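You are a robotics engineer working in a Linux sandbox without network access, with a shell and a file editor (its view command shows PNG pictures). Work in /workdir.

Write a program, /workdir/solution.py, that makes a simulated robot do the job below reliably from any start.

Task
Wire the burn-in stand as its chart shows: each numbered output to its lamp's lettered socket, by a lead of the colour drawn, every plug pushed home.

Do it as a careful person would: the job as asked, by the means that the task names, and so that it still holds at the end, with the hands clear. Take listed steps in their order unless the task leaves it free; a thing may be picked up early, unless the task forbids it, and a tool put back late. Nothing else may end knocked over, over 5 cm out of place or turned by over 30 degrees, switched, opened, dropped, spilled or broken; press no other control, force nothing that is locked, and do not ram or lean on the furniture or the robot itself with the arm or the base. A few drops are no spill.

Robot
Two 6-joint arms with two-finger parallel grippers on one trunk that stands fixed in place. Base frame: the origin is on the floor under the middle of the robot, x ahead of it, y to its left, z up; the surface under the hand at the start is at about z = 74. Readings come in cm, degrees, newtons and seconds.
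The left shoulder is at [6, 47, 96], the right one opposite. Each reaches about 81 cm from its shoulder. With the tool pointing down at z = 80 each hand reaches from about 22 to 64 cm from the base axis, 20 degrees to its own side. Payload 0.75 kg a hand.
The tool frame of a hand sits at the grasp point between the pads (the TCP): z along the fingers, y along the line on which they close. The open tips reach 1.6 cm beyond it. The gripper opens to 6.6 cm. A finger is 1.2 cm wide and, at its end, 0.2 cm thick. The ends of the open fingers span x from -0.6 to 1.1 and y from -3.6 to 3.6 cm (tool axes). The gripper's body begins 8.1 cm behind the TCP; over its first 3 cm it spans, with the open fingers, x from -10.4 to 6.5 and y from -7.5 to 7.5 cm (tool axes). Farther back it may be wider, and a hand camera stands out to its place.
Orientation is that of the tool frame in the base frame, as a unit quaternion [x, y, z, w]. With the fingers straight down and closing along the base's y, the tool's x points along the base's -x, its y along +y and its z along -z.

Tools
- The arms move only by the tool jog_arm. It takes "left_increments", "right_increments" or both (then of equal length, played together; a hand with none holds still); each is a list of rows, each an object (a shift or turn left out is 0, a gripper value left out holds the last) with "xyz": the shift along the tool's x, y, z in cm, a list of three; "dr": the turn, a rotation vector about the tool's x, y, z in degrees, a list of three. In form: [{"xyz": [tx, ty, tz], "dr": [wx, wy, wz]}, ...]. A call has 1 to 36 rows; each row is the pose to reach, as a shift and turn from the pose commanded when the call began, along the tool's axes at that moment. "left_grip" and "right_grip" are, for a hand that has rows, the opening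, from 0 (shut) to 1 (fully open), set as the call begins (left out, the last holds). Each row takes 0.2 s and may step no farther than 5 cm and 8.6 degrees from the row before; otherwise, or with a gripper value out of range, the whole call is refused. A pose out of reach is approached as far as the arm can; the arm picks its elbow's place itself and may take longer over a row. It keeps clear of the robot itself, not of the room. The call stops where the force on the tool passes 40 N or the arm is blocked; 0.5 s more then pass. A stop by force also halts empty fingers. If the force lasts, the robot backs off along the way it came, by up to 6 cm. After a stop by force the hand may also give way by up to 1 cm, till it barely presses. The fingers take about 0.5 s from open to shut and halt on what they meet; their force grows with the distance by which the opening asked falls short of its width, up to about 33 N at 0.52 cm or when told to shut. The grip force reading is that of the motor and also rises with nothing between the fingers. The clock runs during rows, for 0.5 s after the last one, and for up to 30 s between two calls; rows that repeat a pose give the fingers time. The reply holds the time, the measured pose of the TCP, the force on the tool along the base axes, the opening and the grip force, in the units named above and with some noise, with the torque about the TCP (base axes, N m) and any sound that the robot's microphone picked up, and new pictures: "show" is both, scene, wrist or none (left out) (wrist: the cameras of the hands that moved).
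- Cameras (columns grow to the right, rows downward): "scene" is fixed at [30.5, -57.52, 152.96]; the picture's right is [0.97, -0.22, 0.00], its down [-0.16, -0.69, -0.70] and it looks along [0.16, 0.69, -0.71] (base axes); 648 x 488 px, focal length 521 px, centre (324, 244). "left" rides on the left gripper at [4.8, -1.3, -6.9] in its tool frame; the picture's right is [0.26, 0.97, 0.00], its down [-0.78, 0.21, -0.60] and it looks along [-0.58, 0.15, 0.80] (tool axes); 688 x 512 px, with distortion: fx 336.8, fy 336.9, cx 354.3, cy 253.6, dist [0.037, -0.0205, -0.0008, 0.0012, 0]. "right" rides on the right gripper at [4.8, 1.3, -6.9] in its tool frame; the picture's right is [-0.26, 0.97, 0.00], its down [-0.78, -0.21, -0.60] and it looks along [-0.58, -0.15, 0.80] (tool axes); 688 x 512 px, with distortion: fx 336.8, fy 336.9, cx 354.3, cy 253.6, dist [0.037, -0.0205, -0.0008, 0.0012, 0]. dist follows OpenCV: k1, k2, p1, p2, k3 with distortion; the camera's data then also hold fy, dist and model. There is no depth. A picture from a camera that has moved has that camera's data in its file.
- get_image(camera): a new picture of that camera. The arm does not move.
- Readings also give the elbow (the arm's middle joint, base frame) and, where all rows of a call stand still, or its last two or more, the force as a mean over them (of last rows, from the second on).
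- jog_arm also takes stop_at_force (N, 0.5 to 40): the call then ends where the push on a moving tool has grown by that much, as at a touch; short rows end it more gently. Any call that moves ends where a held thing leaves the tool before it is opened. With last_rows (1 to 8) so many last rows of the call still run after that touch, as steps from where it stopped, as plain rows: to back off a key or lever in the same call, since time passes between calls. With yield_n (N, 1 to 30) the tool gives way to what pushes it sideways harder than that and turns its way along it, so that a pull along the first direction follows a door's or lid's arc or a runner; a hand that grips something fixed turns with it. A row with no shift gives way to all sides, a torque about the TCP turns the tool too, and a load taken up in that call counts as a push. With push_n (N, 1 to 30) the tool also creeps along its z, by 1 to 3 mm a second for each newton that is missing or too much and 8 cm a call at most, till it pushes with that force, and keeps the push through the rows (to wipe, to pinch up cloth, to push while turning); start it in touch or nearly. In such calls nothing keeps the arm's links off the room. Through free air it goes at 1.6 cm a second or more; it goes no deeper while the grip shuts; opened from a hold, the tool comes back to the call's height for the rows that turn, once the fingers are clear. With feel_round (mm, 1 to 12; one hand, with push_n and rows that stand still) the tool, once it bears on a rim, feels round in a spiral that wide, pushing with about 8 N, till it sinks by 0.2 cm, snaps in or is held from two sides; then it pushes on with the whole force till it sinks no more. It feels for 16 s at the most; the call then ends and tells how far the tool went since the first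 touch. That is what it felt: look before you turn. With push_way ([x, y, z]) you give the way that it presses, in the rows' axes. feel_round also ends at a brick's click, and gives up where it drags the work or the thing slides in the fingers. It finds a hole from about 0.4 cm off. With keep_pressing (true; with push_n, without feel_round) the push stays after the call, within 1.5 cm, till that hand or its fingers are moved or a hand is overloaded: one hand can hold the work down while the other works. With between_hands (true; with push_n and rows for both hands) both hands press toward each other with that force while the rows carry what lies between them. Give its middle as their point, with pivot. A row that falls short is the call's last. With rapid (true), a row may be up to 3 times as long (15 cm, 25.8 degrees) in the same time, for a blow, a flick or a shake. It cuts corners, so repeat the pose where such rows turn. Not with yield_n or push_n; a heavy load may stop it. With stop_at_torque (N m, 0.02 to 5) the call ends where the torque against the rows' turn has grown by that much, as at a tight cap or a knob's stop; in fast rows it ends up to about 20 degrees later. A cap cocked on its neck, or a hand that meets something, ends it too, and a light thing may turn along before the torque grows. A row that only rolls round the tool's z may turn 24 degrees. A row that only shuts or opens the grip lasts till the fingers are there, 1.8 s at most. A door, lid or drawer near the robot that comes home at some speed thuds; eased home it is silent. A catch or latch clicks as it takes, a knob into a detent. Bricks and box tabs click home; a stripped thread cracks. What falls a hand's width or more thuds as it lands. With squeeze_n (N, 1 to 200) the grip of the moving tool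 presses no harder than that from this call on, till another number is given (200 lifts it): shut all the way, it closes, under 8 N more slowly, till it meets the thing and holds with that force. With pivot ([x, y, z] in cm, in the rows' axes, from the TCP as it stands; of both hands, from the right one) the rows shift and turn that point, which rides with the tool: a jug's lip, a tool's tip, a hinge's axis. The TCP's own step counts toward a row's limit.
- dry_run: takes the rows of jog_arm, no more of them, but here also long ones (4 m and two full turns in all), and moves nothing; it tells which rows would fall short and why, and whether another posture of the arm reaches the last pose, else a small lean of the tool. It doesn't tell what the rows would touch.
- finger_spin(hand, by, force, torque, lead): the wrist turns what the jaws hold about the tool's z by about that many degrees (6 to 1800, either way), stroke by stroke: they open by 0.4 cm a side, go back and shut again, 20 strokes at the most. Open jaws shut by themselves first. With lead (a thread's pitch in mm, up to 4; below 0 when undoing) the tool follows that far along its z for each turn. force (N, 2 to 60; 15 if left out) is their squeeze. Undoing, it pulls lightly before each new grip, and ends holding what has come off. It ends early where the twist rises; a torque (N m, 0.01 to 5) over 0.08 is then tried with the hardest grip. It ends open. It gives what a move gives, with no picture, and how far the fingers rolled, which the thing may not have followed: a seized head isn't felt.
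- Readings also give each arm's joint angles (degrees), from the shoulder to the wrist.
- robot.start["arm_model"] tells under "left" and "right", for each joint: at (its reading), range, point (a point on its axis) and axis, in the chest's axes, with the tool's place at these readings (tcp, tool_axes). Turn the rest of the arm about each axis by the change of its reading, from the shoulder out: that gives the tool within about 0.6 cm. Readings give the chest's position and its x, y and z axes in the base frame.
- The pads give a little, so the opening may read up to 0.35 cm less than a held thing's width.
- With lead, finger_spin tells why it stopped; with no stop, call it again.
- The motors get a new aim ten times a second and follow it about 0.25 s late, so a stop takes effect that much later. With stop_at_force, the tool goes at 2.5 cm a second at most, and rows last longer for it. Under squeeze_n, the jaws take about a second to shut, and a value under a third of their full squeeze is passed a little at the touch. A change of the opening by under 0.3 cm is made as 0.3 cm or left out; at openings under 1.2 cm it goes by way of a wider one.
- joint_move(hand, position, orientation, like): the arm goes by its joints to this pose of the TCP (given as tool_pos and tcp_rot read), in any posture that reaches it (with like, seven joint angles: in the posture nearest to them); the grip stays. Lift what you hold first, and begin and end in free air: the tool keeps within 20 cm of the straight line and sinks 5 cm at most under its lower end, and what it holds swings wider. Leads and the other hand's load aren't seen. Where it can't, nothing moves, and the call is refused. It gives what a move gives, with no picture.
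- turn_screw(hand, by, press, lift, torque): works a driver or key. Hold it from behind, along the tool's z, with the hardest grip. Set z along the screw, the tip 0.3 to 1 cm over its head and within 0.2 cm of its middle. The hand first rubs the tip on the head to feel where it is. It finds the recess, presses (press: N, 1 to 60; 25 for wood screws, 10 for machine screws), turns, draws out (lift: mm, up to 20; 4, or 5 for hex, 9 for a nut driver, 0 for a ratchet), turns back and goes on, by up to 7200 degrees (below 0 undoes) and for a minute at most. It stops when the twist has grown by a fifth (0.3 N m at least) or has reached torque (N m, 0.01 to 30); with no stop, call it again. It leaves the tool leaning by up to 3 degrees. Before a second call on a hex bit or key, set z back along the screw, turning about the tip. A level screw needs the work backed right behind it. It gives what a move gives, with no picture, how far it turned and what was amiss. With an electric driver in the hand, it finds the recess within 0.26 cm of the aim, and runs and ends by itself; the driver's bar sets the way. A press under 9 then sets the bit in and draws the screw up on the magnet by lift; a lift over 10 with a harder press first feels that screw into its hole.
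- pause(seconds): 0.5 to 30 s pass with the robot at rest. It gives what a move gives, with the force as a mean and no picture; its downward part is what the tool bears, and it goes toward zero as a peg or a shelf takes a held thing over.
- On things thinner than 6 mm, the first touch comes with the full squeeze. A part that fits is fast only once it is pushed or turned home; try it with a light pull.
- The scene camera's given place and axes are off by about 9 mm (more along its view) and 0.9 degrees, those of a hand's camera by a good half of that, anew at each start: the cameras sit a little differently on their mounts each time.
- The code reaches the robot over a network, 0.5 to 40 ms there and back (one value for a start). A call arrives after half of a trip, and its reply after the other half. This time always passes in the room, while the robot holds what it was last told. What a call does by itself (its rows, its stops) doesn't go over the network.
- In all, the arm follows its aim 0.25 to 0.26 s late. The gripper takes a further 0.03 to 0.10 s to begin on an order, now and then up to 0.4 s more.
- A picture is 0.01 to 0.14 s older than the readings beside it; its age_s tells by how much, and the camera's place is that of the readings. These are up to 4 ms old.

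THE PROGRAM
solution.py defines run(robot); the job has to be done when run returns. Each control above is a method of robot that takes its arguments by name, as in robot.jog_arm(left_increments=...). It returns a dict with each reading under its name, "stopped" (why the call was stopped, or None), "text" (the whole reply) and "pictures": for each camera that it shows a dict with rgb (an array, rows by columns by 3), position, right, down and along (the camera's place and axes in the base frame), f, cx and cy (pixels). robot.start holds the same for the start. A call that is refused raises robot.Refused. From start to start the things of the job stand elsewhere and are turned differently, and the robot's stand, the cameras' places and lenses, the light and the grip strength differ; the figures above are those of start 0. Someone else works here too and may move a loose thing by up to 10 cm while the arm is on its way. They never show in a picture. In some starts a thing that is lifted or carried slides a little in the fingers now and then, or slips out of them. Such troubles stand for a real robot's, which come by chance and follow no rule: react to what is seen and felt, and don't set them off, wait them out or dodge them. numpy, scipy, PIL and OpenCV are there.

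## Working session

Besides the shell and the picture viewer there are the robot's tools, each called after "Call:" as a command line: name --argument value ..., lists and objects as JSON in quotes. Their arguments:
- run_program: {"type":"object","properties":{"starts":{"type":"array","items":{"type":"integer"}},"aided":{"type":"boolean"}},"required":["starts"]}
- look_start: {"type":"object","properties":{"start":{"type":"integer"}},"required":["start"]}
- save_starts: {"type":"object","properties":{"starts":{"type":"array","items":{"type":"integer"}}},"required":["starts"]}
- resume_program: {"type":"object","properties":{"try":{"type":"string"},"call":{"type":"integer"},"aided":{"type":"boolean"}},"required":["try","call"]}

Start 0 reads:
time: 0.0
left_tool_pos: [31.17, 27.99, 115.17]
left_tcp_rot: [0.001, 1.0, 0.006, -0.006]
left_wrist_force: [-0.9, -0.1, -0.7]
left_wrist_torque: [-0.01, 0.0, -0.02]
left_width: 6.59
left_grip_force: 0.0
left_joint angles: [37.1, -5.2, 0.0, 78.3, -0.1, 108.0, 37.0]
left_elbow: [8.51, 45.09, 126.39]
right_tool_pos: [28.42, -4.49, 104.0]
right_tcp_rot: [-0.003, 1.0, -0.01, -0.005]
right_wrist_force: [0.4, 0.4, 0.3]
right_wrist_torque: [0.04, -0.02, -0.01]
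right_width: 6.59
right_grip_force: 0.0
right_joint angles: [62.2, 26.6, 0.0, 56.1, 0.1, 98.6, 61.7]
right_elbow: [14.81, -30.39, 120.2]
chest position: [0.01, -0.02, 96.01]
chest axes: [[1.0, 0.0, 0.0], [0.0, 1.0, 0.0], [0.0, 0.0, 1.0]]
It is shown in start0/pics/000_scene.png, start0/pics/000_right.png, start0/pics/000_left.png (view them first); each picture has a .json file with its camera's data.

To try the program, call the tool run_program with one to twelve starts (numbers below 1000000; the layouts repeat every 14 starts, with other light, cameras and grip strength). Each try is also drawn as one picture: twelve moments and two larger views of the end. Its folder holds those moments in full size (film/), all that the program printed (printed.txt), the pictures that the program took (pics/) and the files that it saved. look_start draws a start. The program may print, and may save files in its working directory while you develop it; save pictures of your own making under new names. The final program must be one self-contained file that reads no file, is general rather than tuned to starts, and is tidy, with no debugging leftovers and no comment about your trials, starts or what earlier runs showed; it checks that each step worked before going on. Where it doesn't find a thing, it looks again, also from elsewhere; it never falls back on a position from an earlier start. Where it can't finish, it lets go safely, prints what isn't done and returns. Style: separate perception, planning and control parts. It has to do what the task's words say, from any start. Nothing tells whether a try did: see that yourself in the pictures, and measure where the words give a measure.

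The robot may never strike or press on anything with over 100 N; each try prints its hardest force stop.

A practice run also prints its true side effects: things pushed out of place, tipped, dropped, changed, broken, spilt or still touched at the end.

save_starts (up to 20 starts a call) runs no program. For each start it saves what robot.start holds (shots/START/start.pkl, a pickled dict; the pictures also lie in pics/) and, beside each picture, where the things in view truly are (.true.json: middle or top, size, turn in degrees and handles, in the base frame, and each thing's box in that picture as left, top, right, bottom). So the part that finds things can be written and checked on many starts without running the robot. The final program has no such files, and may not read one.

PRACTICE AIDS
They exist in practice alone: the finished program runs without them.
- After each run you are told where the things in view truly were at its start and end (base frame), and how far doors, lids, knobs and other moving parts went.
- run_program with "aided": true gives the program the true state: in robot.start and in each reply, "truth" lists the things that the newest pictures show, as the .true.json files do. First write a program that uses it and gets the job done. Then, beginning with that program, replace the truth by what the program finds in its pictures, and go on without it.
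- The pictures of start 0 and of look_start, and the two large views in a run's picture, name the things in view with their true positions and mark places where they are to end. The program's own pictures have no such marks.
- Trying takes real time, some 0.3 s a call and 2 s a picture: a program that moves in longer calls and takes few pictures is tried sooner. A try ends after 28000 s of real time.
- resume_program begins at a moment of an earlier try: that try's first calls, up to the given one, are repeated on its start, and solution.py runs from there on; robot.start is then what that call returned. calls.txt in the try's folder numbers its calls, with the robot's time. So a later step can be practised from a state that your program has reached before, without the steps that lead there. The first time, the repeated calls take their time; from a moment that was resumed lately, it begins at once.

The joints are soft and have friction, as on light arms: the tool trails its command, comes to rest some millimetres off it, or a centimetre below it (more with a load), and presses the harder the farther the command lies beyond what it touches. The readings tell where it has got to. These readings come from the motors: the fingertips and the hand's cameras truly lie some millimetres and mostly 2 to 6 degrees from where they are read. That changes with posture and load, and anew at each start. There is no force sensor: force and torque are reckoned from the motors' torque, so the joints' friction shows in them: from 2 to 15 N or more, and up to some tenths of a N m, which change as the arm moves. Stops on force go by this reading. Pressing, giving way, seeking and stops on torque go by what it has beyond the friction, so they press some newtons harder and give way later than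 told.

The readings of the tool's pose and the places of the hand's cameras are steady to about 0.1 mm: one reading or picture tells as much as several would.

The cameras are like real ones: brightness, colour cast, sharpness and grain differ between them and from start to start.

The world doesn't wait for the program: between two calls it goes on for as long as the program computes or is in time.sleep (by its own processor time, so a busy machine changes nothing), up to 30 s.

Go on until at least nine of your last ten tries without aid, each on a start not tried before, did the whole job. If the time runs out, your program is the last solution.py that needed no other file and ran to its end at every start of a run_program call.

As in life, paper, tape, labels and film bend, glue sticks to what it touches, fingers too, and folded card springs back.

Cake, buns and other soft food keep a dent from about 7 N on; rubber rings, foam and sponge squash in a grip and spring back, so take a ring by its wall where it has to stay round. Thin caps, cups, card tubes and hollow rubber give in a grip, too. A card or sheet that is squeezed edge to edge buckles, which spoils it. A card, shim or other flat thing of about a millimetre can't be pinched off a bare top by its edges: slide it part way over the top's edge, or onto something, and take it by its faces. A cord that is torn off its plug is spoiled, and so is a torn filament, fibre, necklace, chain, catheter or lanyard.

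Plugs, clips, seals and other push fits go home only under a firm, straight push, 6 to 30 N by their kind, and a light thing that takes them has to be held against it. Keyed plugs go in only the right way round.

```bash
cd /workdir; ls -laR . | head -50; cat start0/pics/*.json; nproc; python3 --version; pip list 2>/dev/null
```

```text
.:
total 16
drwxr-xr-x  4 agent agent 4096 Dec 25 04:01 .
drwxr-xr-x 22 root  root  4096 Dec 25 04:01 ..
drwxr-xr-x  2 agent agent 4096 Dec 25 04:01 pics
drwxr-xr-x  3 agent agent 4096 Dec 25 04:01 start0

./pics:
total 8
drwxr-xr-x 2 agent agent 4096 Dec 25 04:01 .
drwxr-xr-x 4 agent agent 4096 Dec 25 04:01 ..

./start0:
total 12
drwxr-xr-x 3 agent agent 4096 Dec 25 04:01 .
drwxr-xr-x 4 agent agent 4096 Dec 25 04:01 ..
drwxr-xr-x 2 agent agent 4096 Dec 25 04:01 pics

./start0/pics:
total 1400
drwxr-xr-x 2 agent agent   4096 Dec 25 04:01 .
drwxr-xr-x 3 agent agent   4096 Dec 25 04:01 ..
-rw-r--r-- 1 agent agent    272 Jan  1  1970 000_left.json
-rw-r--r-- 1 agent agent 490619 Jan  1  1970 000_left.png
-rw-r--r-- 1 agent agent    273 Jan  1  1970 000_right.json
-rw-r--r-- 1 agent agent 485204 Jan  1  1970 000_right.png
-rw-r--r-- 1 agent agent    194 Jan  1  1970 000_scene.json
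-rw-r--r-- 1 agent agent 430272 Jan  1  1970 000_scene.png
{"position": [26.44, 26.73, 122.21], "right": [-0.2546, 0.9669, 0.0152], "down": [0.7837, 0.1971, 0.589], "along": [0.5665, 0.1619, -0.808], "f": 336.8, "cx": 354.3, "cy": 253.6, "fy": 336.9, "dist": [0.037, -0.0205, -0.0008, 0.0012, 0], "model": "radial", "age_s": 0.041}{"position": [23.76, -3.1, 110.85], "right": [0.2489, 0.9682, -0.0222], "down": [0.7838, -0.1879, 0.592], "along": [0.569, -0.1649, -0.8056], "f": 336.8, "cx": 354.3, "cy": 253.6, "fy": 336.9, "dist": [0.037, -0.0205, -0.0008, 0.0012, 0], "model": "radial", "age_s": 0.051}{"position": [30.5, -57.52, 152.96], "right": [0.975, -0.222, 0.0], "down": [-0.1577, -0.6927, -0.7038], "along": [0.1563, 0.6862, -0.7104], "f": 521.0, "cx": 324.0, "cy": 244.0, "age_s": 0.044}2
Python 3.13.15
```

View /workdir/start0/pics/000_scene.png

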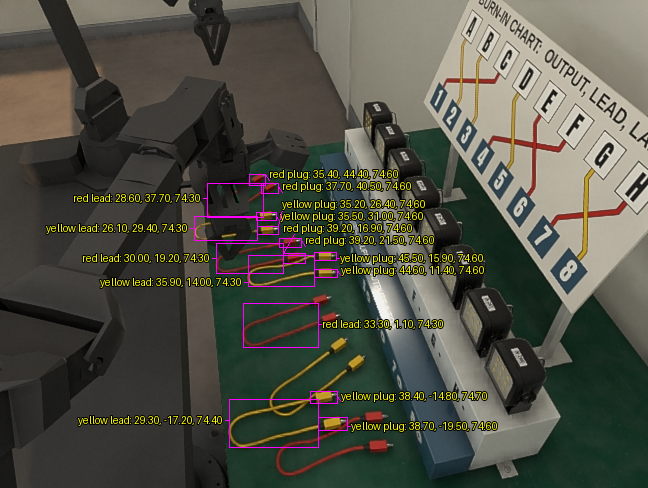

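View /workdir/start0/pics/000_right.png

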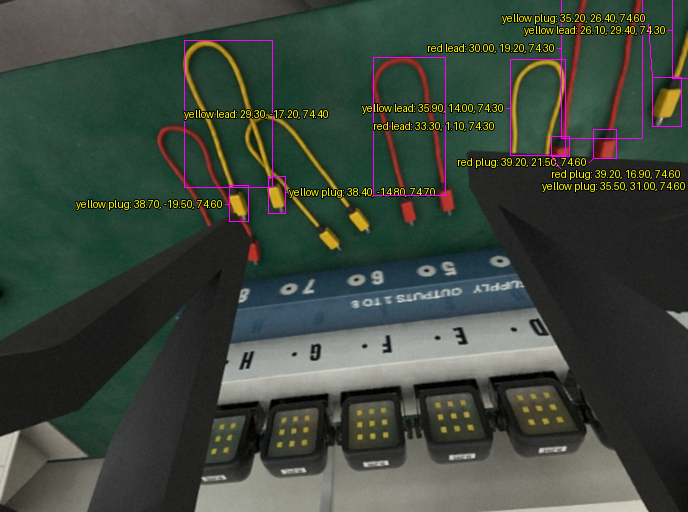

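View /workdir/start0/pics/000_left.png

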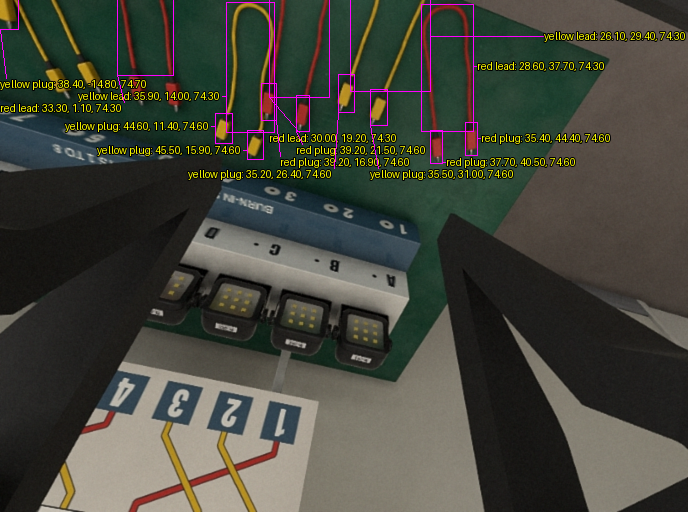

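Call:
save_starts --starts '[0,1,2,3,4,5,6,7,8,9,10,11,12,13]'

```text
shots/0: start.pkl, pics/000_scene.true.json, pics/000_right.true.json, pics/000_left.true.json
shots/1: start.pkl, pics/000_scene.true.json, pics/000_right.true.json, pics/000_left.true.json
shots/2: start.pkl, pics/000_scene.true.json, pics/000_right.true.json, pics/000_left.true.json
shots/3: start.pkl, pics/000_scene.true.json, pics/000_right.true.json, pics/000_left.true.json
shots/4: start.pkl, pics/000_scene.true.json, pics/000_right.true.json, pics/000_left.true.json
shots/5: start.pkl, pics/000_scene.true.json, pics/000_right.true.json, pics/000_left.true.json
shots/6: start.pkl, pics/000_scene.true.json, pics/000_right.true.json, pics/000_left.true.json
shots/7: start.pkl, pics/000_scene.true.json, pics/000_right.true.json, pics/000_left.true.json
shots/8: start.pkl, pics/000_scene.true.json, pics/000_right.true.json, pics/000_left.true.json
shots/9: start.pkl, pics/000_scene.true.json, pics/000_right.true.json, pics/000_left.true.json
shots/10: start.pkl, pics/000_scene.true.json, pics/000_right.true.json, pics/000_left.true.json
shots/11: start.pkl, pics/000_scene.true.json, pics/000_right.true.json, pics/000_left.true.json
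shots/12: start.pkl, pics/000_scene.true.json, pics/000_right.true.json, pics/000_left.true.json
shots/13: start.pkl, pics/000_scene.true.json, pics/000_right.true.json, pics/000_left.true.json
```

Call:
look_start --start 1

```text
time: 0.0
left_tool_pos: [39.09, 28.57, 106.78]
left_tcp_rot: [0.001, 1.0, 0.005, -0.009]
left_wrist_force: [0.8, -0.5, 0.0]
left_wrist_torque: [0.03, 0.0, 0.03]
left_width: 6.59
left_grip_force: 0.0
left_joint angles: [29.2, 4.6, 0.0, 82.9, -0.1, 93.7, 29.0]
left_elbow: [13.3, 42.9, 125.39]
right_tool_pos: [28.15, -6.17, 104.01]
right_tcp_rot: [-0.003, 1.0, -0.01, -0.005]
right_wrist_force: [0.2, -0.6, 0.5]
right_wrist_torque: [-0.03, 0.0, 0.01]
right_width: 6.59
right_grip_force: 0.0
right_joint angles: [61.5, 22.5, 0.0, 62.6, 0.0, 96.1, 61.1]
right_elbow: [14.1, -32.1, 121.4]
chest position: [-0.0, -0.01, 96.01]
chest axes: [[1.0, 0.0, 0.0], [0.0, 1.0, 0.0], [0.0, 0.0, 1.0]]
pictures: runs/002_start1/pics/000_scene.png, runs/002_start1/pics/000_right.png, runs/002_start1/pics/000_left.png
```

View /workdir/runs/002_start1/pics/000_scene.png

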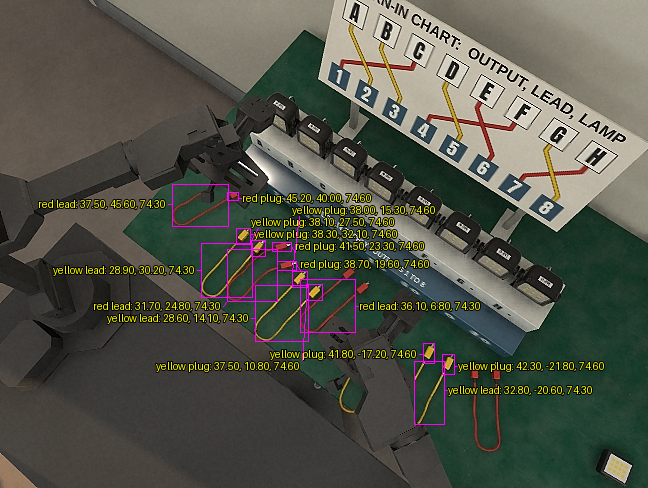

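```bash
cd /workdir; mkdir -p tmp; cat > mont.py <<'E'
import sys, cv2, numpy as np
def mont(files,out,cols=2,scale=1.0,labels=None):
    ims=[cv2.imread(f) if isinstance(f,str) else f for f in files]
    ims=[cv2.resize(i,None,fx=scale,fy=scale,interpolation=cv2.INTER_AREA if scale<1 else cv2.INTER_CUBIC) for i in ims]
    h=max(i.shape[0] for i in ims); w=max(i.shape[1] for i in ims)
    rows=(len(ims)+cols-1)//cols
    M=np.zeros((rows*h,cols*w,3),np.uint8)
    for k,i in enumerate(ims):
        M[(k//cols)*h:(k//cols)*h+i.shape[0],(k%cols)*w:(k%cols)*w+i.shape[1]]=i
        lab=labels[k] if labels else (files[k][-28:] if isinstance(files[k],str) else str(k))
        cv2.putText(M,lab,((k%cols)*w+3,(k//cols)*h+12),cv2.FONT_HERSHEY_SIMPLEX,0.4,(255,255,0),1)
    cv2.imwrite(out,M)
if __name__=='__main__':
    mont(sys.argv[4:],sys.argv[1],int(sys.argv[2]),float(sys.argv[3]))
E
python3 mont.py tmp/m1.png 3 1 shots/{0,1,2,3,4,5}/pics/000_scene.png
python3 mont.py tmp/m2.png 3 1 shots/{6,7,8,9,10,11,12,13}/pics/000_scene.png
for i in 0 1 2 3 4 5 6 7 8 9 10 11 12 13; do python3 -c "
import pickle
s=pickle.load(open('shots/$i/start.pkl','rb'))
print($i,s['left_tool_pos'],s['right_tool_pos'],s['chest position'],s['pictures']['scene']['position'],s['pictures']['scene']['along'],s['pictures']['scene']['f'],s['pictures']['left']['f'],s['pictures']['left']['rgb'].shape,s['pictures']['scene']['rgb'].shape, s['arm_model']['left']['point'][1])
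"; done
```

```text
0 [31.17, 27.99, 115.17] [28.42, -4.49, 104.0] [0.01, -0.02, 96.01] [ 30.5  -57.52 152.96] [ 0.1563  0.6862 -0.7104] 521.0 336.8 (512, 688, 3) (488, 648, 3) [6.0, 47.0, 0.0]
1 [39.09, 28.57, 106.78] [28.15, -6.17, 104.01] [-0.0, -0.01, 96.01] [ 22.47  -4.83 184.05] [ 0.2248  0.1676 -0.9599] 491.9 336.8 (512, 688, 3) (488, 648, 3) [6.0, 47.0, 0.0]
2 [32.84, 25.86, 107.91] [28.69, -2.09, 103.93] [0.01, 0.01, 95.99] [ 26.98  -6.78 184.96] [ 0.1645  0.1951 -0.9669] 501.7 336.8 (512, 688, 3) (488, 648, 3) [6.0, 47.0, 0.0]
3 [30.44, 28.75, 110.42] [28.68, -0.89, 103.94] [-0.0, -0.02, 96.0] [ 26.23 -60.78 156.21] [ 0.1764  0.6604 -0.7299] 492.5 336.8 (512, 688, 3) (488, 648, 3) [6.0, 47.0, 0.0]
4 [27.47, 22.37, 115.6] [28.21, -6.17, 107.58] [-0.0, -0.01, 96.0] [ 29.23 -12.17 184.44] [ 0.1405  0.1902 -0.9716] 455.2 336.8 (512, 688, 3) (488, 648, 3) [6.0, 47.0, 0.0]
5 [44.36, 34.31, 104.1] [27.87, -7.65, 109.06] [0.0, 0.0, 96.01] [  -7.03 -108.04  218.04] [ 0.2518  0.6336 -0.7315] 670.4 336.8 (512, 688, 3) (488, 648, 3) [6.0, 47.0, 0.0]
6 [32.24, 14.65, 104.14] [31.22, -16.54, 104.16] [0.01, -0.01, 95.99] [ 24.72 -26.27 182.55] [ 0.2061  0.239  -0.9489] 516.6 336.8 (512, 688, 3) (488, 648, 3) [6.0, 47.0, 0.0]
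7 [38.07, 32.9, 108.37] [28.55, -3.37, 103.96] [-0.01, 0.0, 96.0] [ 28.79 -52.17 163.68] [ 0.1528  0.571  -0.8066] 472.2 336.8 (512, 688, 3) (488, 648, 3) [6.0, 47.0, 0.0]
8 [28.29, 5.98, 106.36] [28.74, -20.76, 114.7] [0.01, 0.01, 95.99] [ 12.53 -23.62 215.78] [ 0.2335  0.1323 -0.9633] 668.5 336.8 (512, 688, 3) (488, 648, 3) [6.0, 47.0, 0.0]
9 [27.33, 22.6, 115.82] [28.3, -5.26, 104.01] [0.01, -0.01, 95.99] [  5.72 -13.29 219.46] [ 0.2392  0.1672 -0.9565] 670.4 336.8 (512, 688, 3) (488, 648, 3) [6.0, 47.0, 0.0]
10 [31.06, 28.17, 116.45] [34.08, -8.91, 104.03] [0.02, -0.0, 96.01] [ 25.72  11.62 187.57] [ 0.176  -0.0278 -0.984 ] 477.4 336.8 (512, 688, 3) (488, 648, 3) [6.0, 47.0, 0.0]
11 [28.49, 4.99, 104.01] [33.61, -24.91, 110.9] [-0.01, -0.02, 96.0] [ -4.01 -22.39 214.76] [ 0.3582  0.1026 -0.928 ] 670.4 336.8 (512, 688, 3) (488, 648, 3) [6.0, 47.0, 0.0]
12 [39.32, 32.01, 108.64] [28.52, -4.03, 103.98] [-0.01, 0.02, 95.99] [  -4.04 -106.13  211.43] [ 0.2408  0.6302 -0.7381] 670.4 336.8 (512, 688, 3) (488, 648, 3) [6.0, 47.0, 0.0]
13 [32.86, 13.12, 104.11] [32.92, -12.86, 104.07] [-0.01, -0.02, 95.99] [ 29.1  -65.42 164.09] [ 0.1446  0.5783 -0.8029] 441.1 336.8 (512, 688, 3) (488, 648, 3) [6.0, 47.0, 0.0]
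```

View /workdir/tmp/m1.png

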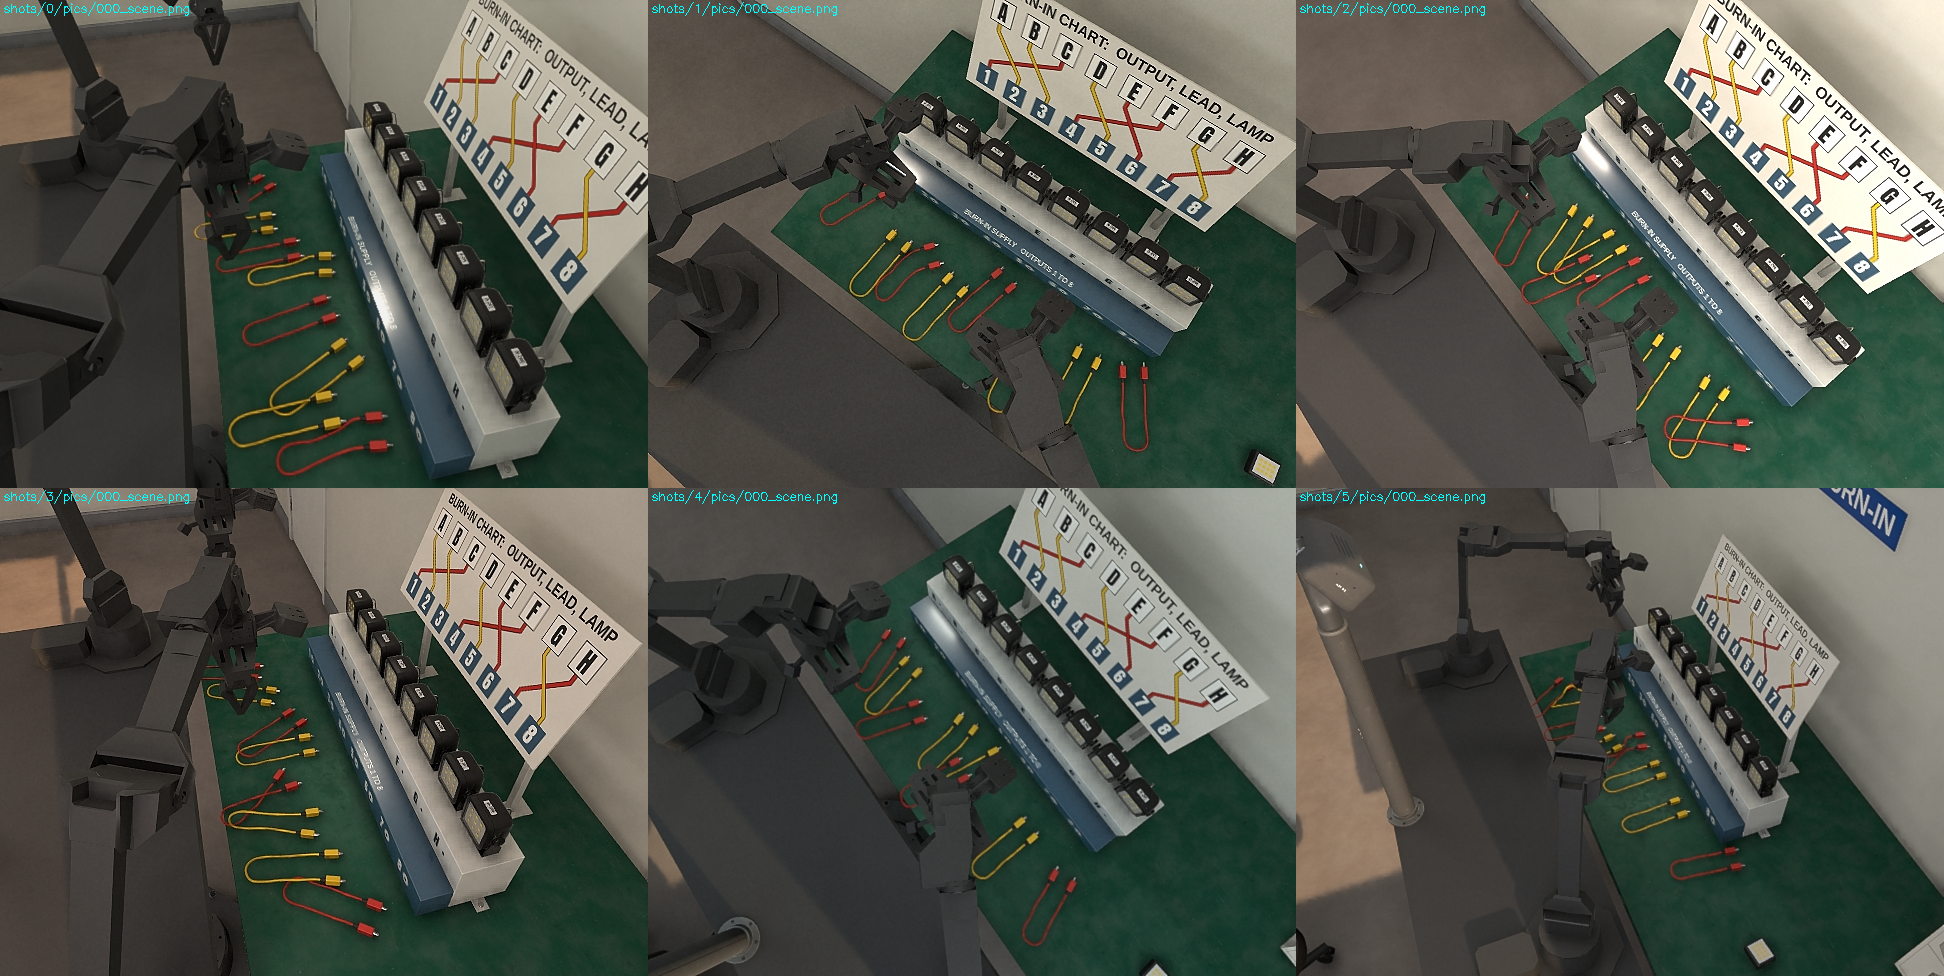

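View /workdir/tmp/m2.png

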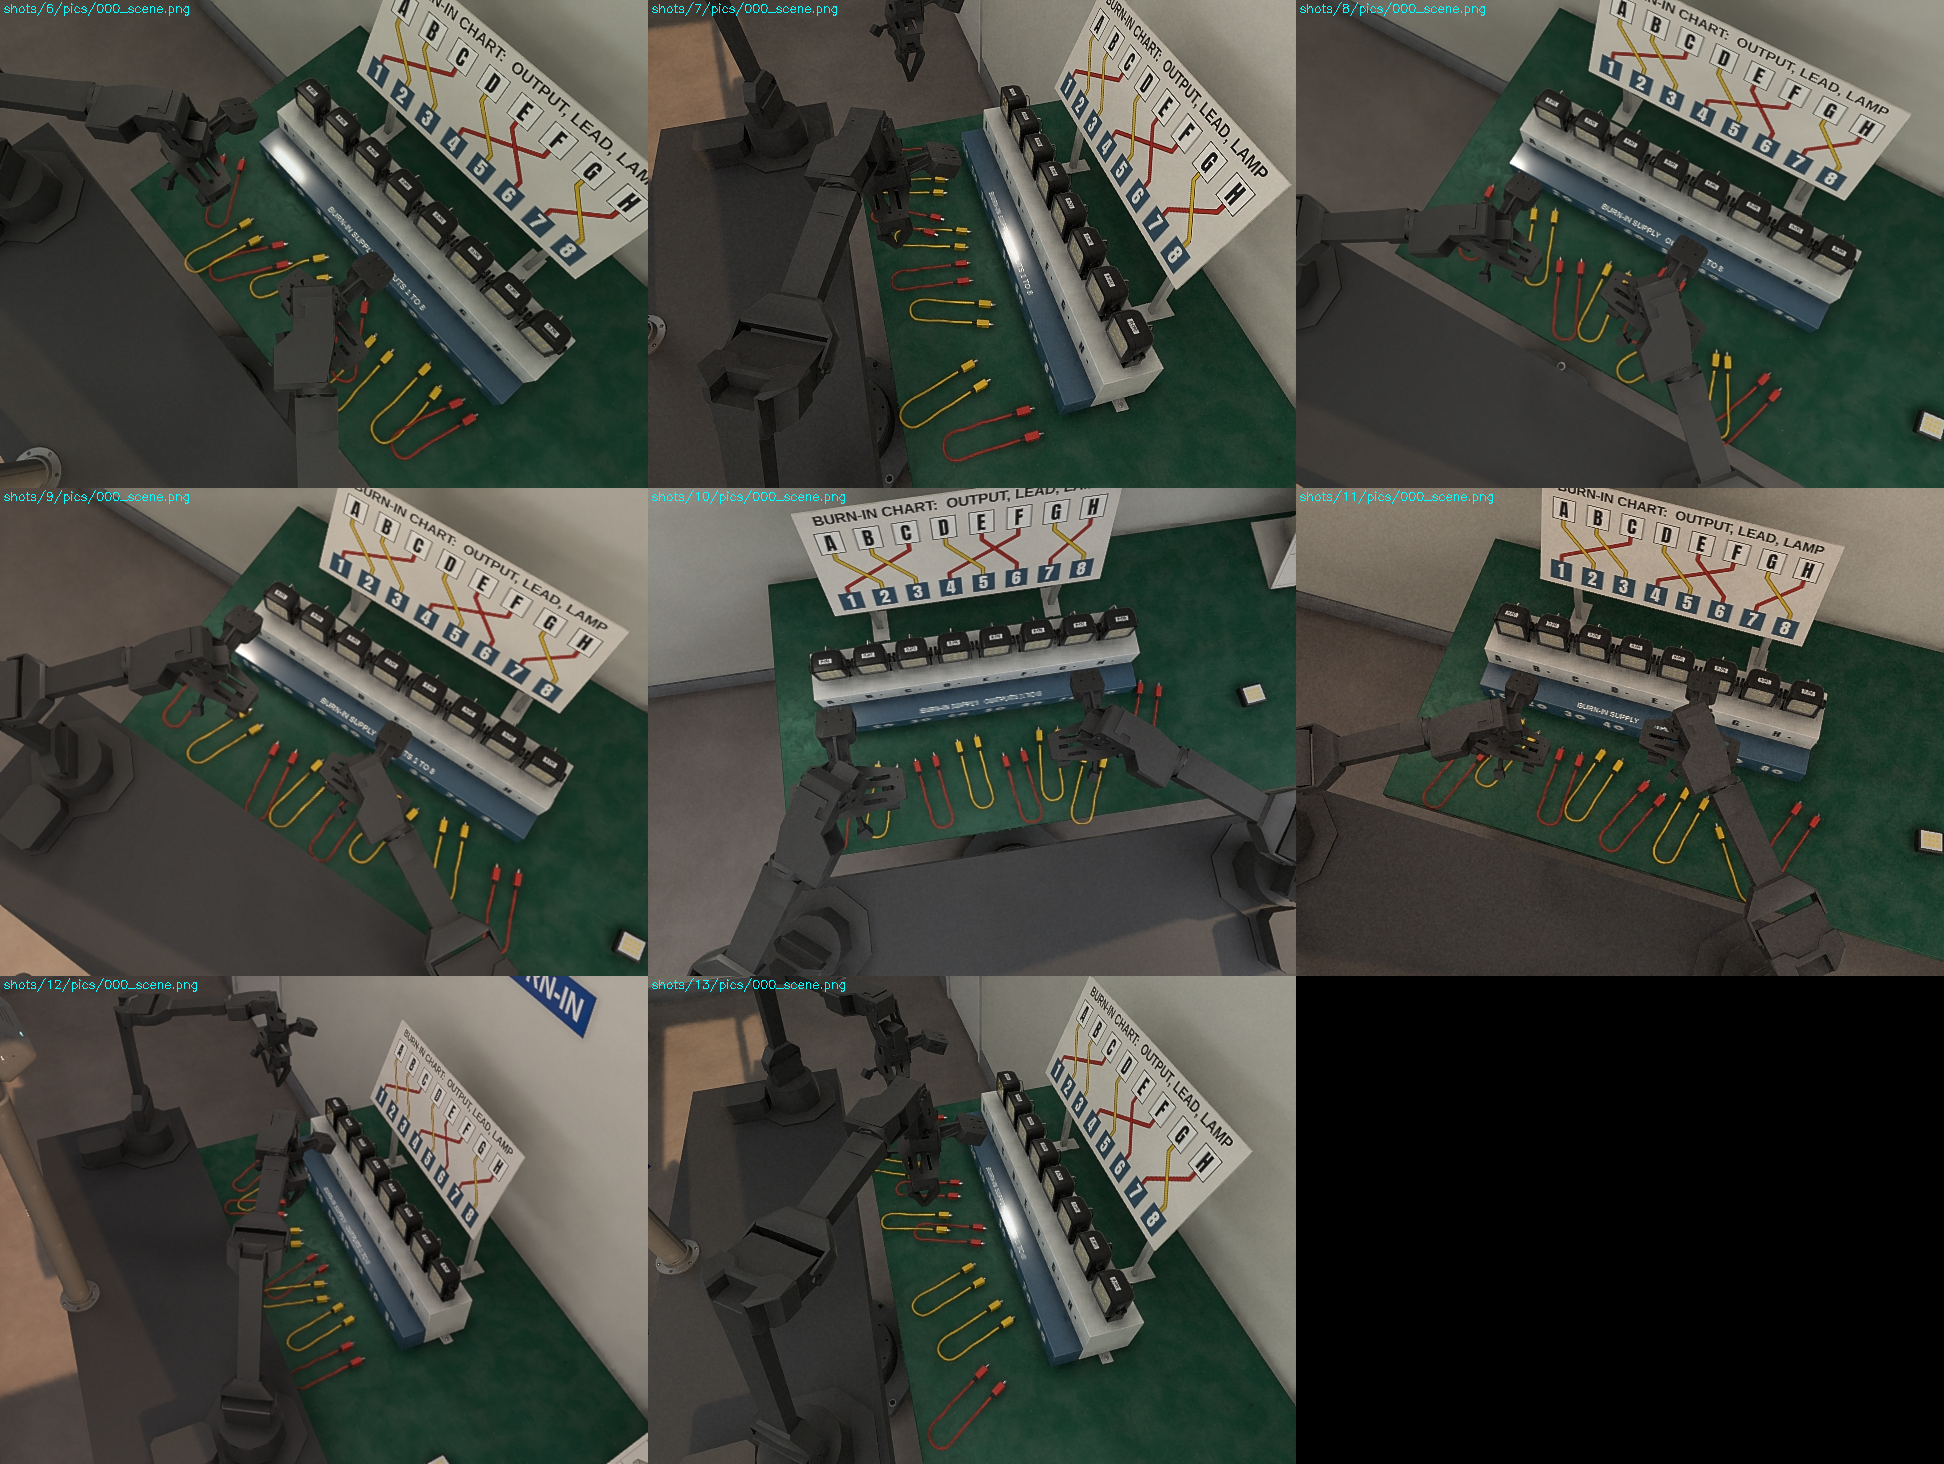

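```bash
cd /workdir; python3 mont.py tmp/m1.png 2 1.4 shots/{0,10}/pics/000_{left,right}.png
python3 - <<'E'
import json
for i in range(14):
    seen={}
    for c in ['scene','left','right']:
        for t in json.load(open(f'shots/{i}/pics/000_{c}.true.json'))['things']:
            seen[(t['name'],tuple(t['centre']))]=t
    print(i,sorted(set(k[0] for k in seen)))
    print('  ',[(k[0][0],k[1],t['yaw'],t['tilt']) for k,t in sorted(seen.items(),key=lambda kv:-kv[0][1][1]) if 'plug' in k[0]])
    for k,t in seen.items():
        if 'plug' not in k[0] and 'lead' not in k[0]: print(t)
E
```

```text
0 ['red lead', 'red plug', 'yellow lead', 'yellow plug']
   [('r', (35.4, 44.4, 74.6), -59.0, 90), ('r', (37.7, 40.5, 74.6), -59.0, 90), ('y', (35.5, 31.0, 74.6), -94.0, 90), ('y', (35.2, 26.4, 74.6), -94.0, 90), ('r', (39.2, 21.5, 74.6), -90.0, 90), ('r', (39.2, 16.9, 74.6), -90.0, 90), ('y', (45.5, 15.9, 74.6), -102.0, 90), ('y', (44.6, 11.4, 74.6), -102.0, 90), ('y', (38.4, -14.8, 74.7), -90.0, 89), ('y', (38.7, -19.5, 74.6), -91.0, 90)]
1 ['red lead', 'red plug', 'yellow lead', 'yellow plug']
   [('r', (46.9, 44.3, 74.6), -112.0, 90), ('r', (45.2, 40.0, 74.6), -112.0, 90), ('y', (38.3, 32.1, 74.6), -93.0, 90), ('y', (38.1, 27.5, 74.6), -93.0, 90), ('r', (41.5, 23.3, 74.6), -127.0, 90), ('r', (38.7, 19.6, 74.6), -127.0, 90), ('y', (38.0, 15.3, 74.6), -96.0, 90), ('y', (37.5, 10.8, 74.6), -96.0, 90), ('y', (41.8, -17.2, 74.6), -83.0, 90), ('y', (42.3, -21.8, 74.6), -83.0, 90)]
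2 ['red lead', 'red plug', 'yellow lead', 'yellow plug']
   [('r', (35.1, 40.3, 74.6), -65.0, 90), ('r', (37.1, 36.2, 74.6), -65.0, 90), ('y', (42.5, 31.1, 74.6), -70.0, 90), ('y', (43.6, 26.6, 74.6), -72.0, 90), ('y', (45.4, 21.4, 74.7), -99.0, 90), ('r', (37.5, 20.4, 74.8), -103.0, 85), ('y', (45.4, 16.8, 74.6), -98.0, 90), ('r', (36.0, 15.8, 74.6), -107.0, 90), ('y', (40.7, -16.9, 74.6), -73.0, 90), ('y', (42.3, -21.2, 74.6), -77.0, 90)]
3 ['red lead', 'red plug', 'yellow lead', 'yellow plug']
   [('r', (36.2, 41.8, 74.6), -106.0, 90), ('r', (34.9, 37.4, 74.6), -106.0, 90), ('y', (38.3, 31.4, 74.6), -117.0, 90), ('y', (36.2, 27.3, 74.6), -117.0, 90), ('r', (40.4, 22.3, 74.6), -63.0, 90), ('r', (42.6, 18.3, 74.6), -62.0, 90), ('y', (42.3, 13.7, 74.7), -94.0, 88), ('y', (42.3, 9.1, 74.6), -93.0, 90), ('y', (40.0, -15.9, 74.6), -104.0, 90), ('y', (38.8, -21.2, 74.8), -109.0, 88)]
4 ['red lead', 'red plug', 'yellow lead', 'yellow plug']
   [('r', (42.3, 42.8, 74.6), -68.0, 90), ('r', (44.0, 38.5, 74.6), -68.0, 90), ('y', (41.9, 34.0, 74.6), -78.0, 90), ('y', (42.8, 29.5, 74.6), -78.0, 90), ('r', (37.6, 23.2, 74.6), -108.0, 90), ('r', (36.2, 18.9, 74.6), -108.0, 90), ('y', (44.2, 13.3, 74.6), -73.0, 90), ('y', (45.6, 8.9, 74.6), -73.0, 90), ('y', (41.1, -15.7, 74.6), -87.0, 90), ('y', (41.3, -20.3, 74.6), -87.0, 90)]
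5 ['red lead', 'red plug', 'yellow lead', 'yellow plug']
   [('r', (30.2, 39.8, 74.6), -57.0, 90), ('r', (32.7, 36.0, 74.7), -58.0, 88), ('y', (39.1, 32.2, 74.6), -109.0, 90), ('y', (37.6, 27.8, 74.6), -109.0, 90), ('r', (35.5, 21.1, 74.6), -96.0, 90), ('r', (35.0, 16.5, 74.6), -96.0, 90), ('y', (36.5, 12.4, 74.6), -79.0, 90), ('y', (37.4, 7.9, 74.6), -79.0, 90), ('y', (44.9, -14.7, 74.6), -90.0, 90), ('y', (45.0, -19.3, 74.6), -90.0, 90)]
6 ['red lead', 'red plug', 'yellow lead', 'yellow plug']
   [('r', (42.2, 32.3, 74.6), -53.0, 90), ('r', (45.0, 28.6, 74.6), -53.0, 90), ('y', (36.9, 16.7, 74.6), -98.0, 90), ('y', (36.0, 12.2, 74.7), -101.0, 89), ('r', (39.2, 8.0, 74.6), -119.0, 90), ('r', (37.1, 3.9, 74.6), -118.0, 90), ('y', (44.1, -0.1, 74.6), -121.0, 90), ('y', (41.7, -4.1, 74.6), -121.0, 90), ('y', (44.9, -31.9, 74.6), -86.0, 90), ('y', (43.3, -36.5, 74.6), -81.0, 90)]
7 ['red lead', 'red plug', 'yellow lead', 'yellow plug']
   [('r', (42.1, 44.8, 74.6), -103.0, 90), ('r', (41.0, 40.3, 74.6), -103.0, 90), ('y', (42.2, 32.8, 74.6), -108.0, 90), ('y', (40.7, 28.4, 74.6), -108.0, 90), ('r', (38.4, 20.7, 74.6), -122.0, 90), ('r', (36.0, 16.6, 74.7), -124.0, 89), ('y', (43.4, 15.1, 74.6), -112.0, 90), ('y', (41.9, 10.7, 74.6), -110.0, 90), ('y', (36.5, -17.4, 74.6), -73.0, 90), ('y', (37.8, -21.8, 74.6), -73.0, 90)]
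8 ['red lead', 'red plug', 'yellow lead', 'yellow plug']
   [('r', (44.0, 25.1, 74.6), -86.0, 90), ('r', (44.3, 20.5, 74.6), -86.0, 90), ('y', (44.3, 13.8, 74.6), -68.0, 90), ('y', (46.0, 9.5, 74.6), -68.0, 90), ('r', (36.9, 2.8, 74.6), -65.0, 90), ('r', (38.8, -1.3, 74.6), -65.0, 90), ('y', (41.3, -6.5, 74.6), -87.0, 90), ('y', (41.5, -11.1, 74.6), -87.0, 90), ('y', (35.5, -35.7, 74.6), -70.0, 90), ('y', (36.3, -38.1, 74.6), -62.0, 90)]
9 ['red lead', 'red plug', 'yellow lead', 'yellow plug']
   [('r', (40.0, 43.8, 74.6), -93.0, 90), ('r', (39.8, 39.2, 74.6), -93.0, 90), ('y', (36.1, 29.3, 74.6), -113.0, 90), ('y', (34.3, 25.0, 74.6), -113.0, 90), ('r', (32.9, 18.7, 74.6), -80.0, 90), ('r', (33.7, 14.2, 74.6), -80.0, 90), ('y', (35.2, 8.9, 74.6), -101.0, 90), ('y', (34.4, 4.4, 74.6), -101.0, 90), ('y', (39.6, -20.9, 74.6), -70.0, 90), ('y', (41.2, -25.2, 74.6), -70.0, 90)]
10 ['red lead', 'red plug', 'yellow lead', 'yellow plug']
   [('r', (38.8, 43.6, 74.6), -105.0, 90), ('r', (37.6, 39.2, 74.6), -105.0, 90), ('y', (40.5, 33.1, 74.6), -108.0, 90), ('y', (39.1, 28.7, 74.6), -108.0, 90), ('r', (39.9, 23.4, 74.6), -82.0, 90), ('r', (40.5, 18.9, 74.6), -82.0, 90), ('y', (43.1, 12.9, 74.6), -84.0, 90), ('y', (43.6, 8.3, 74.6), -84.0, 90), ('y', (36.1, -16.5, 74.6), -114.0, 90), ('y', (34.2, -20.7, 74.6), -114.0, 90)]
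11 ['red lead', 'red plug', 'yellow lead', 'yellow plug']
   [('r', (37.8, 22.4, 74.6), -110.0, 90), ('r', (36.3, 18.1, 74.6), -110.0, 90), ('y', (45.6, 12.8, 74.6), -116.0, 90), ('y', (43.6, 8.7, 74.6), -116.0, 90), ('r', (41.4, 1.7, 74.6), -92.0, 90), ('r', (41.2, -2.9, 74.6), -92.0, 90), ('y', (43.9, -7.0, 74.6), -106.0, 90), ('y', (42.6, -11.4, 74.6), -106.0, 90), ('y', (34.2, -36.4, 74.6), -58.0, 90), ('y', (36.7, -40.3, 74.6), -58.0, 90)]
12 ['red lead', 'red plug', 'yellow lead', 'yellow plug']
   [('r', (37.2, 39.7, 74.6), -59.0, 90), ('r', (39.6, 35.7, 74.6), -59.0, 90), ('y', (37.9, 29.2, 74.6), -74.0, 90), ('y', (39.5, 24.9, 74.6), -72.0, 90), ('r', (35.4, 19.4, 74.7), -116.0, 89), ('r', (33.3, 15.2, 74.6), -116.0, 90), ('y', (35.3, 8.0, 74.6), -108.0, 90), ('y', (33.8, 3.6, 74.6), -108.0, 90), ('y', (36.3, -19.3, 74.6), -78.0, 90), ('y', (37.2, -23.8, 74.6), -78.0, 90)]
13 ['red lead', 'red plug', 'yellow lead', 'yellow plug']
   [('r', (45.0, 39.1, 74.6), -99.0, 90), ('r', (44.4, 34.6, 74.6), -99.0, 90), ('y', (35.1, 21.7, 74.6), -120.0, 90), ('y', (32.8, 17.7, 74.6), -120.0, 90), ('r', (43.3, 12.3, 74.6), -110.0, 90), ('r', (41.8, 8.0, 74.6), -110.0, 90), ('y', (38.0, 2.5, 74.6), -109.0, 90), ('y', (36.5, -1.9, 74.7), -109.0, 88), ('y', (43.3, -25.0, 74.6), -71.0, 90), ('y', (44.8, -29.4, 74.6), -71.0, 90)]
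```

View /workdir/tmp/m1.png

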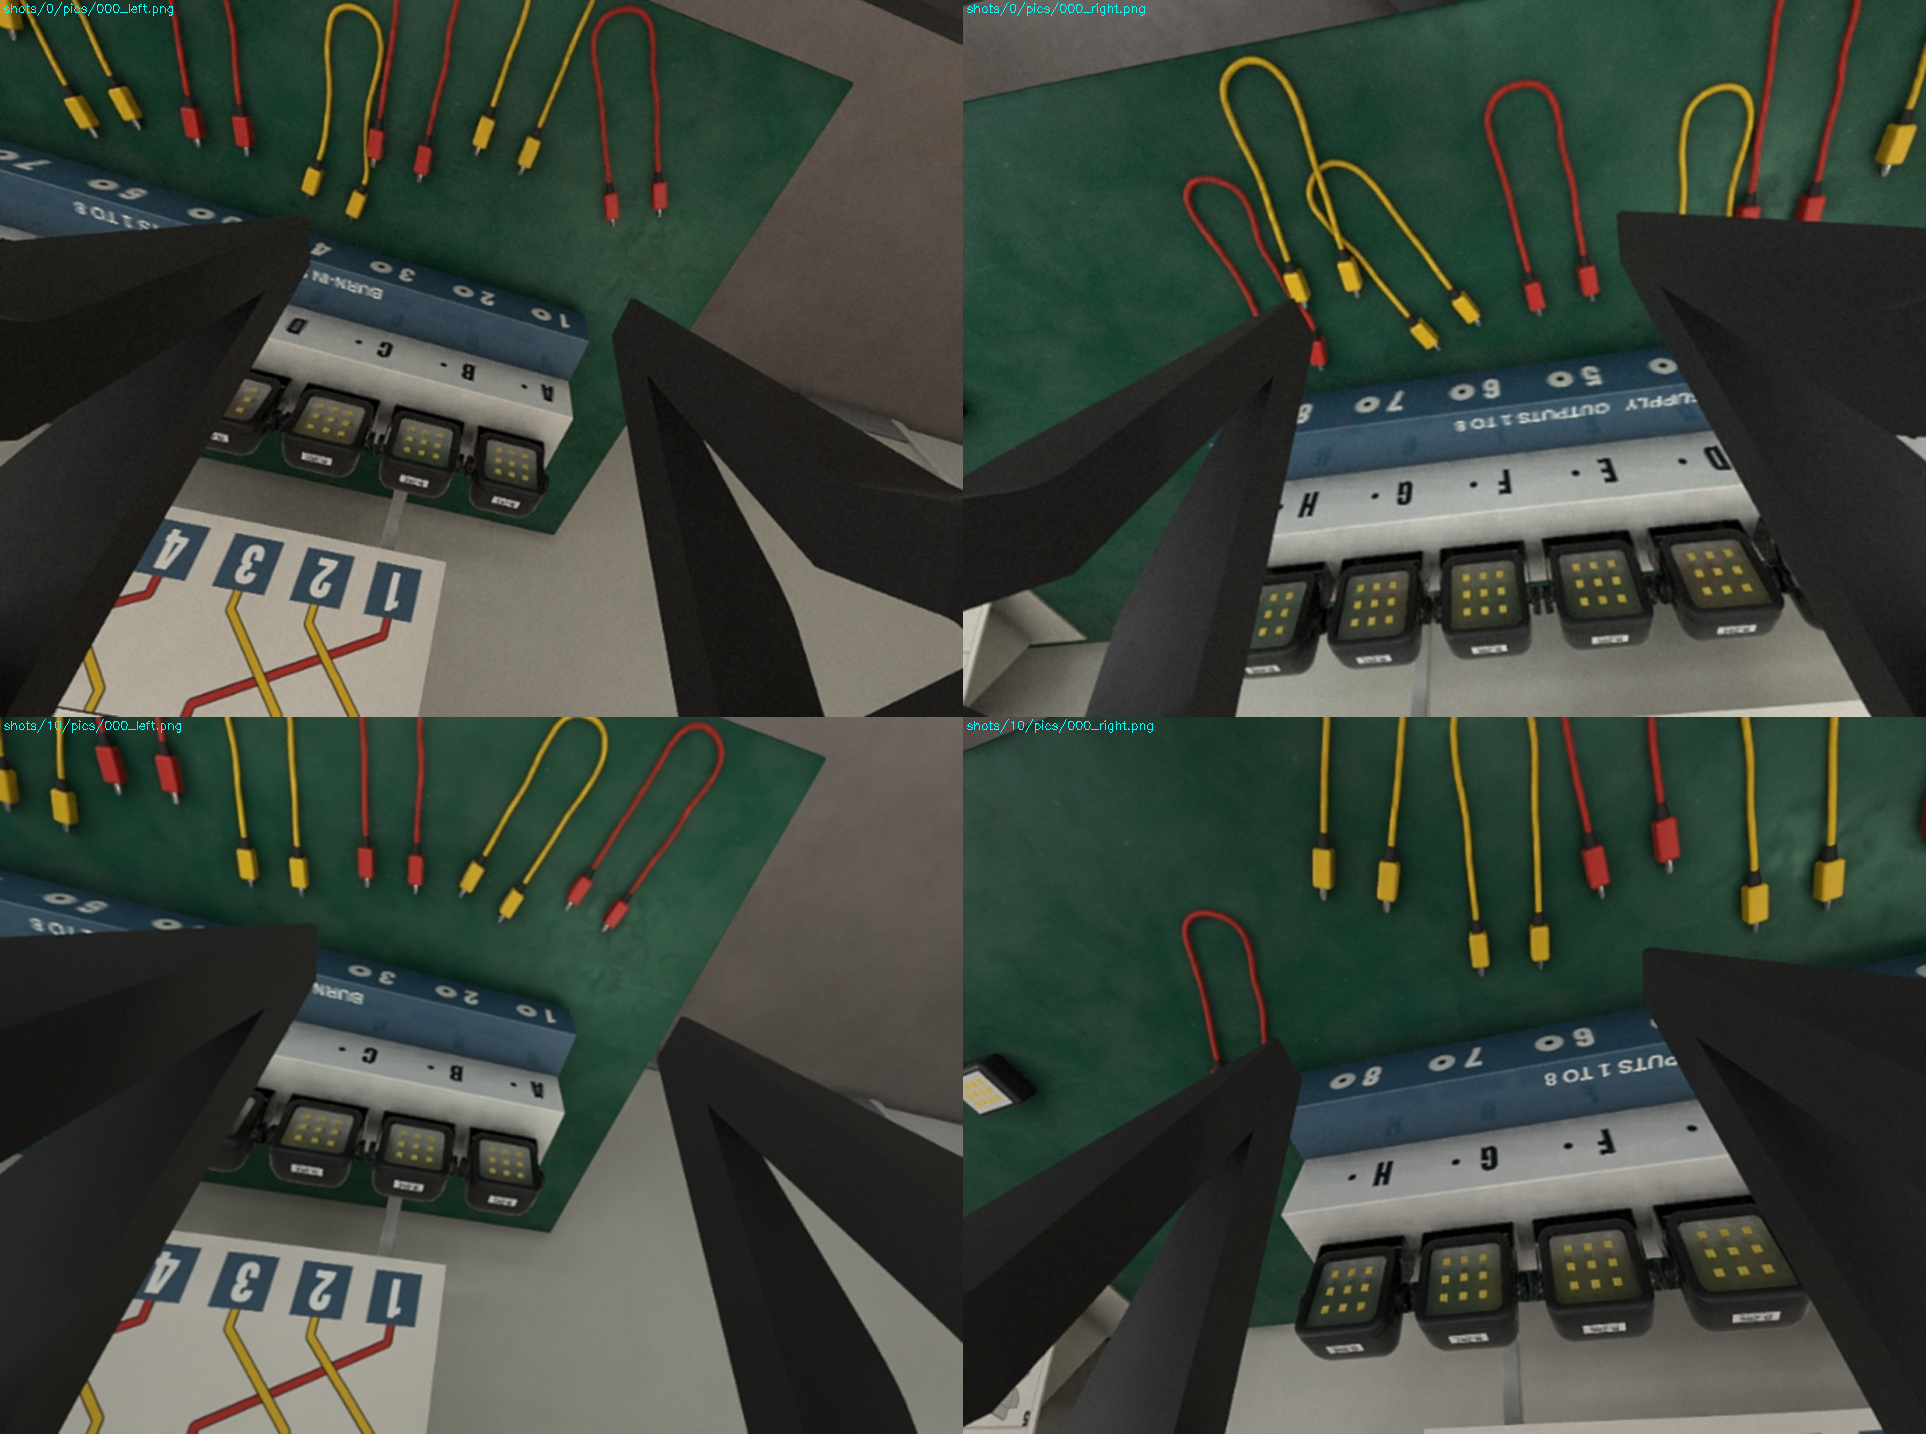

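```bash
cd /workdir; cat > base.py <<'E'
import numpy as np, cv2, pickle, time
from scipy.spatial.transform import Rotation as Rot

def tool_rot(yaw, pitch, roll=0.0):
    """fingers down, leaned forward by pitch, heading yaw"""
    down = np.array([[-1,0,0],[0,1,0],[0,0,-1.]])
    return Rot.from_euler('z',yaw,degrees=True).as_matrix() @ Rot.from_euler('x',roll,degrees=True).as_matrix() @ Rot.from_euler('y',-pitch,degrees=True).as_matrix() @ down

class Arm:
    def __init__(s, robot, side, log):
        s.robot, s.side, s.log = robot, side, log
        s.take(robot.start)
    def take(s, r):
        s.r = r
        s.p = np.array(r[s.side+'_tool_pos'],float)
        s.R = Rot.from_quat(r[s.side+'_tcp_rot']).as_matrix()
        s.log.append((s.side, r))
        return r
    def rows(s, dp, dR, step=3.0, astep=6.0, hold=0):
        t = s.R.T @ dp
        w = s.R.T @ Rot.from_matrix(dR).as_rotvec(degrees=True)
        n = int(max(1, np.ceil(np.linalg.norm(t)/step), np.ceil(np.linalg.norm(w)/astep)))
        rows = [{'xyz': list(map(float,t*k/n)), 'dr': list(map(float,w*k/n))} for k in range(1,n+1)]
        return rows + [rows[-1]]*hold
    def jog(s, rows, grip=None, **kw):
        kw[s.side+'_increments'] = rows
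        if grip is not None: kw[s.side+'_grip'] = grip
        return s.take(s.robot.jog_arm(**kw))
    def go(s, p, R=None, step=3.0, hold=1, **kw):
        dR = np.eye(3) if R is None else R @ s.R.T
        return s.jog(s.rows(np.array(p,float)-s.p, dR, step=step, hold=hold), **kw)
    def shift(s, d, step=3.0, hold=1, **kw):
        return s.jog(s.rows(np.array(d,float), np.eye(3), step=step, hold=hold), **kw)
    def pic(s, cam=None):
        r = s.robot.get_image(camera=cam or s.side)
        s.log.append((s.side, r))
        return r
    def show(s, tag=''):
        r=s.r
        print(tag, s.side, 't',r['time'], s.p, 'joints', r[s.side+'_joint angles'], 'F', r[s.side+'_wrist_force'], 'w', r[s.side+'_width'], r[s.side+'_grip_force'], 'stop', r['stopped'], 'wall %.1f'%(time.time()-T0))
T0=time.time()
E
cat > exp1.py <<'E'
def run(robot):
    log=[]
    L=Arm(robot,'left',log); R=Arm(robot,'right',log)
    print(robot.start.get('truth'))
    R.go([28,-30,100],tool_rot(0,30)); R.show()
    print(R.r['text'])
    for p,pitch in [([36,25,98],40),([40,25,88],30),([44,30,84],30),([44,15,84],30),([46,25,81],30),([48,25,86],30),([44,0,84],30)]:
        L.go(p,tool_rot(0,pitch)); L.show()
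        L.go(p,tool_rot(0,pitch),show='wrist'); L.show()
        print([ (t['name'],t.get('centre')) for t in L.r.get('truth',[])])
    r=L.pic('scene'); print(r.keys()); print(r['text'])
    L.go([30,35,100],tool_rot(0,30)); L.show()
    for p,pitch in [([36,-10,98],40),([44,-15,84],30),([44,0,84],30),([44,15,84],30)]:
        R.go(p,tool_rot(0,pitch)); R.show()
        R.go(p,tool_rot(0,pitch),show='wrist'); R.show()
        print([ (t['name'],t.get('centre')) for t in R.r.get('truth',[])])
    r=L.pic('scene')
    pickle.dump(log,open('log.pkl','wb'))
E
cat base.py exp1.py > solution.py
```

```text
(no output)
```

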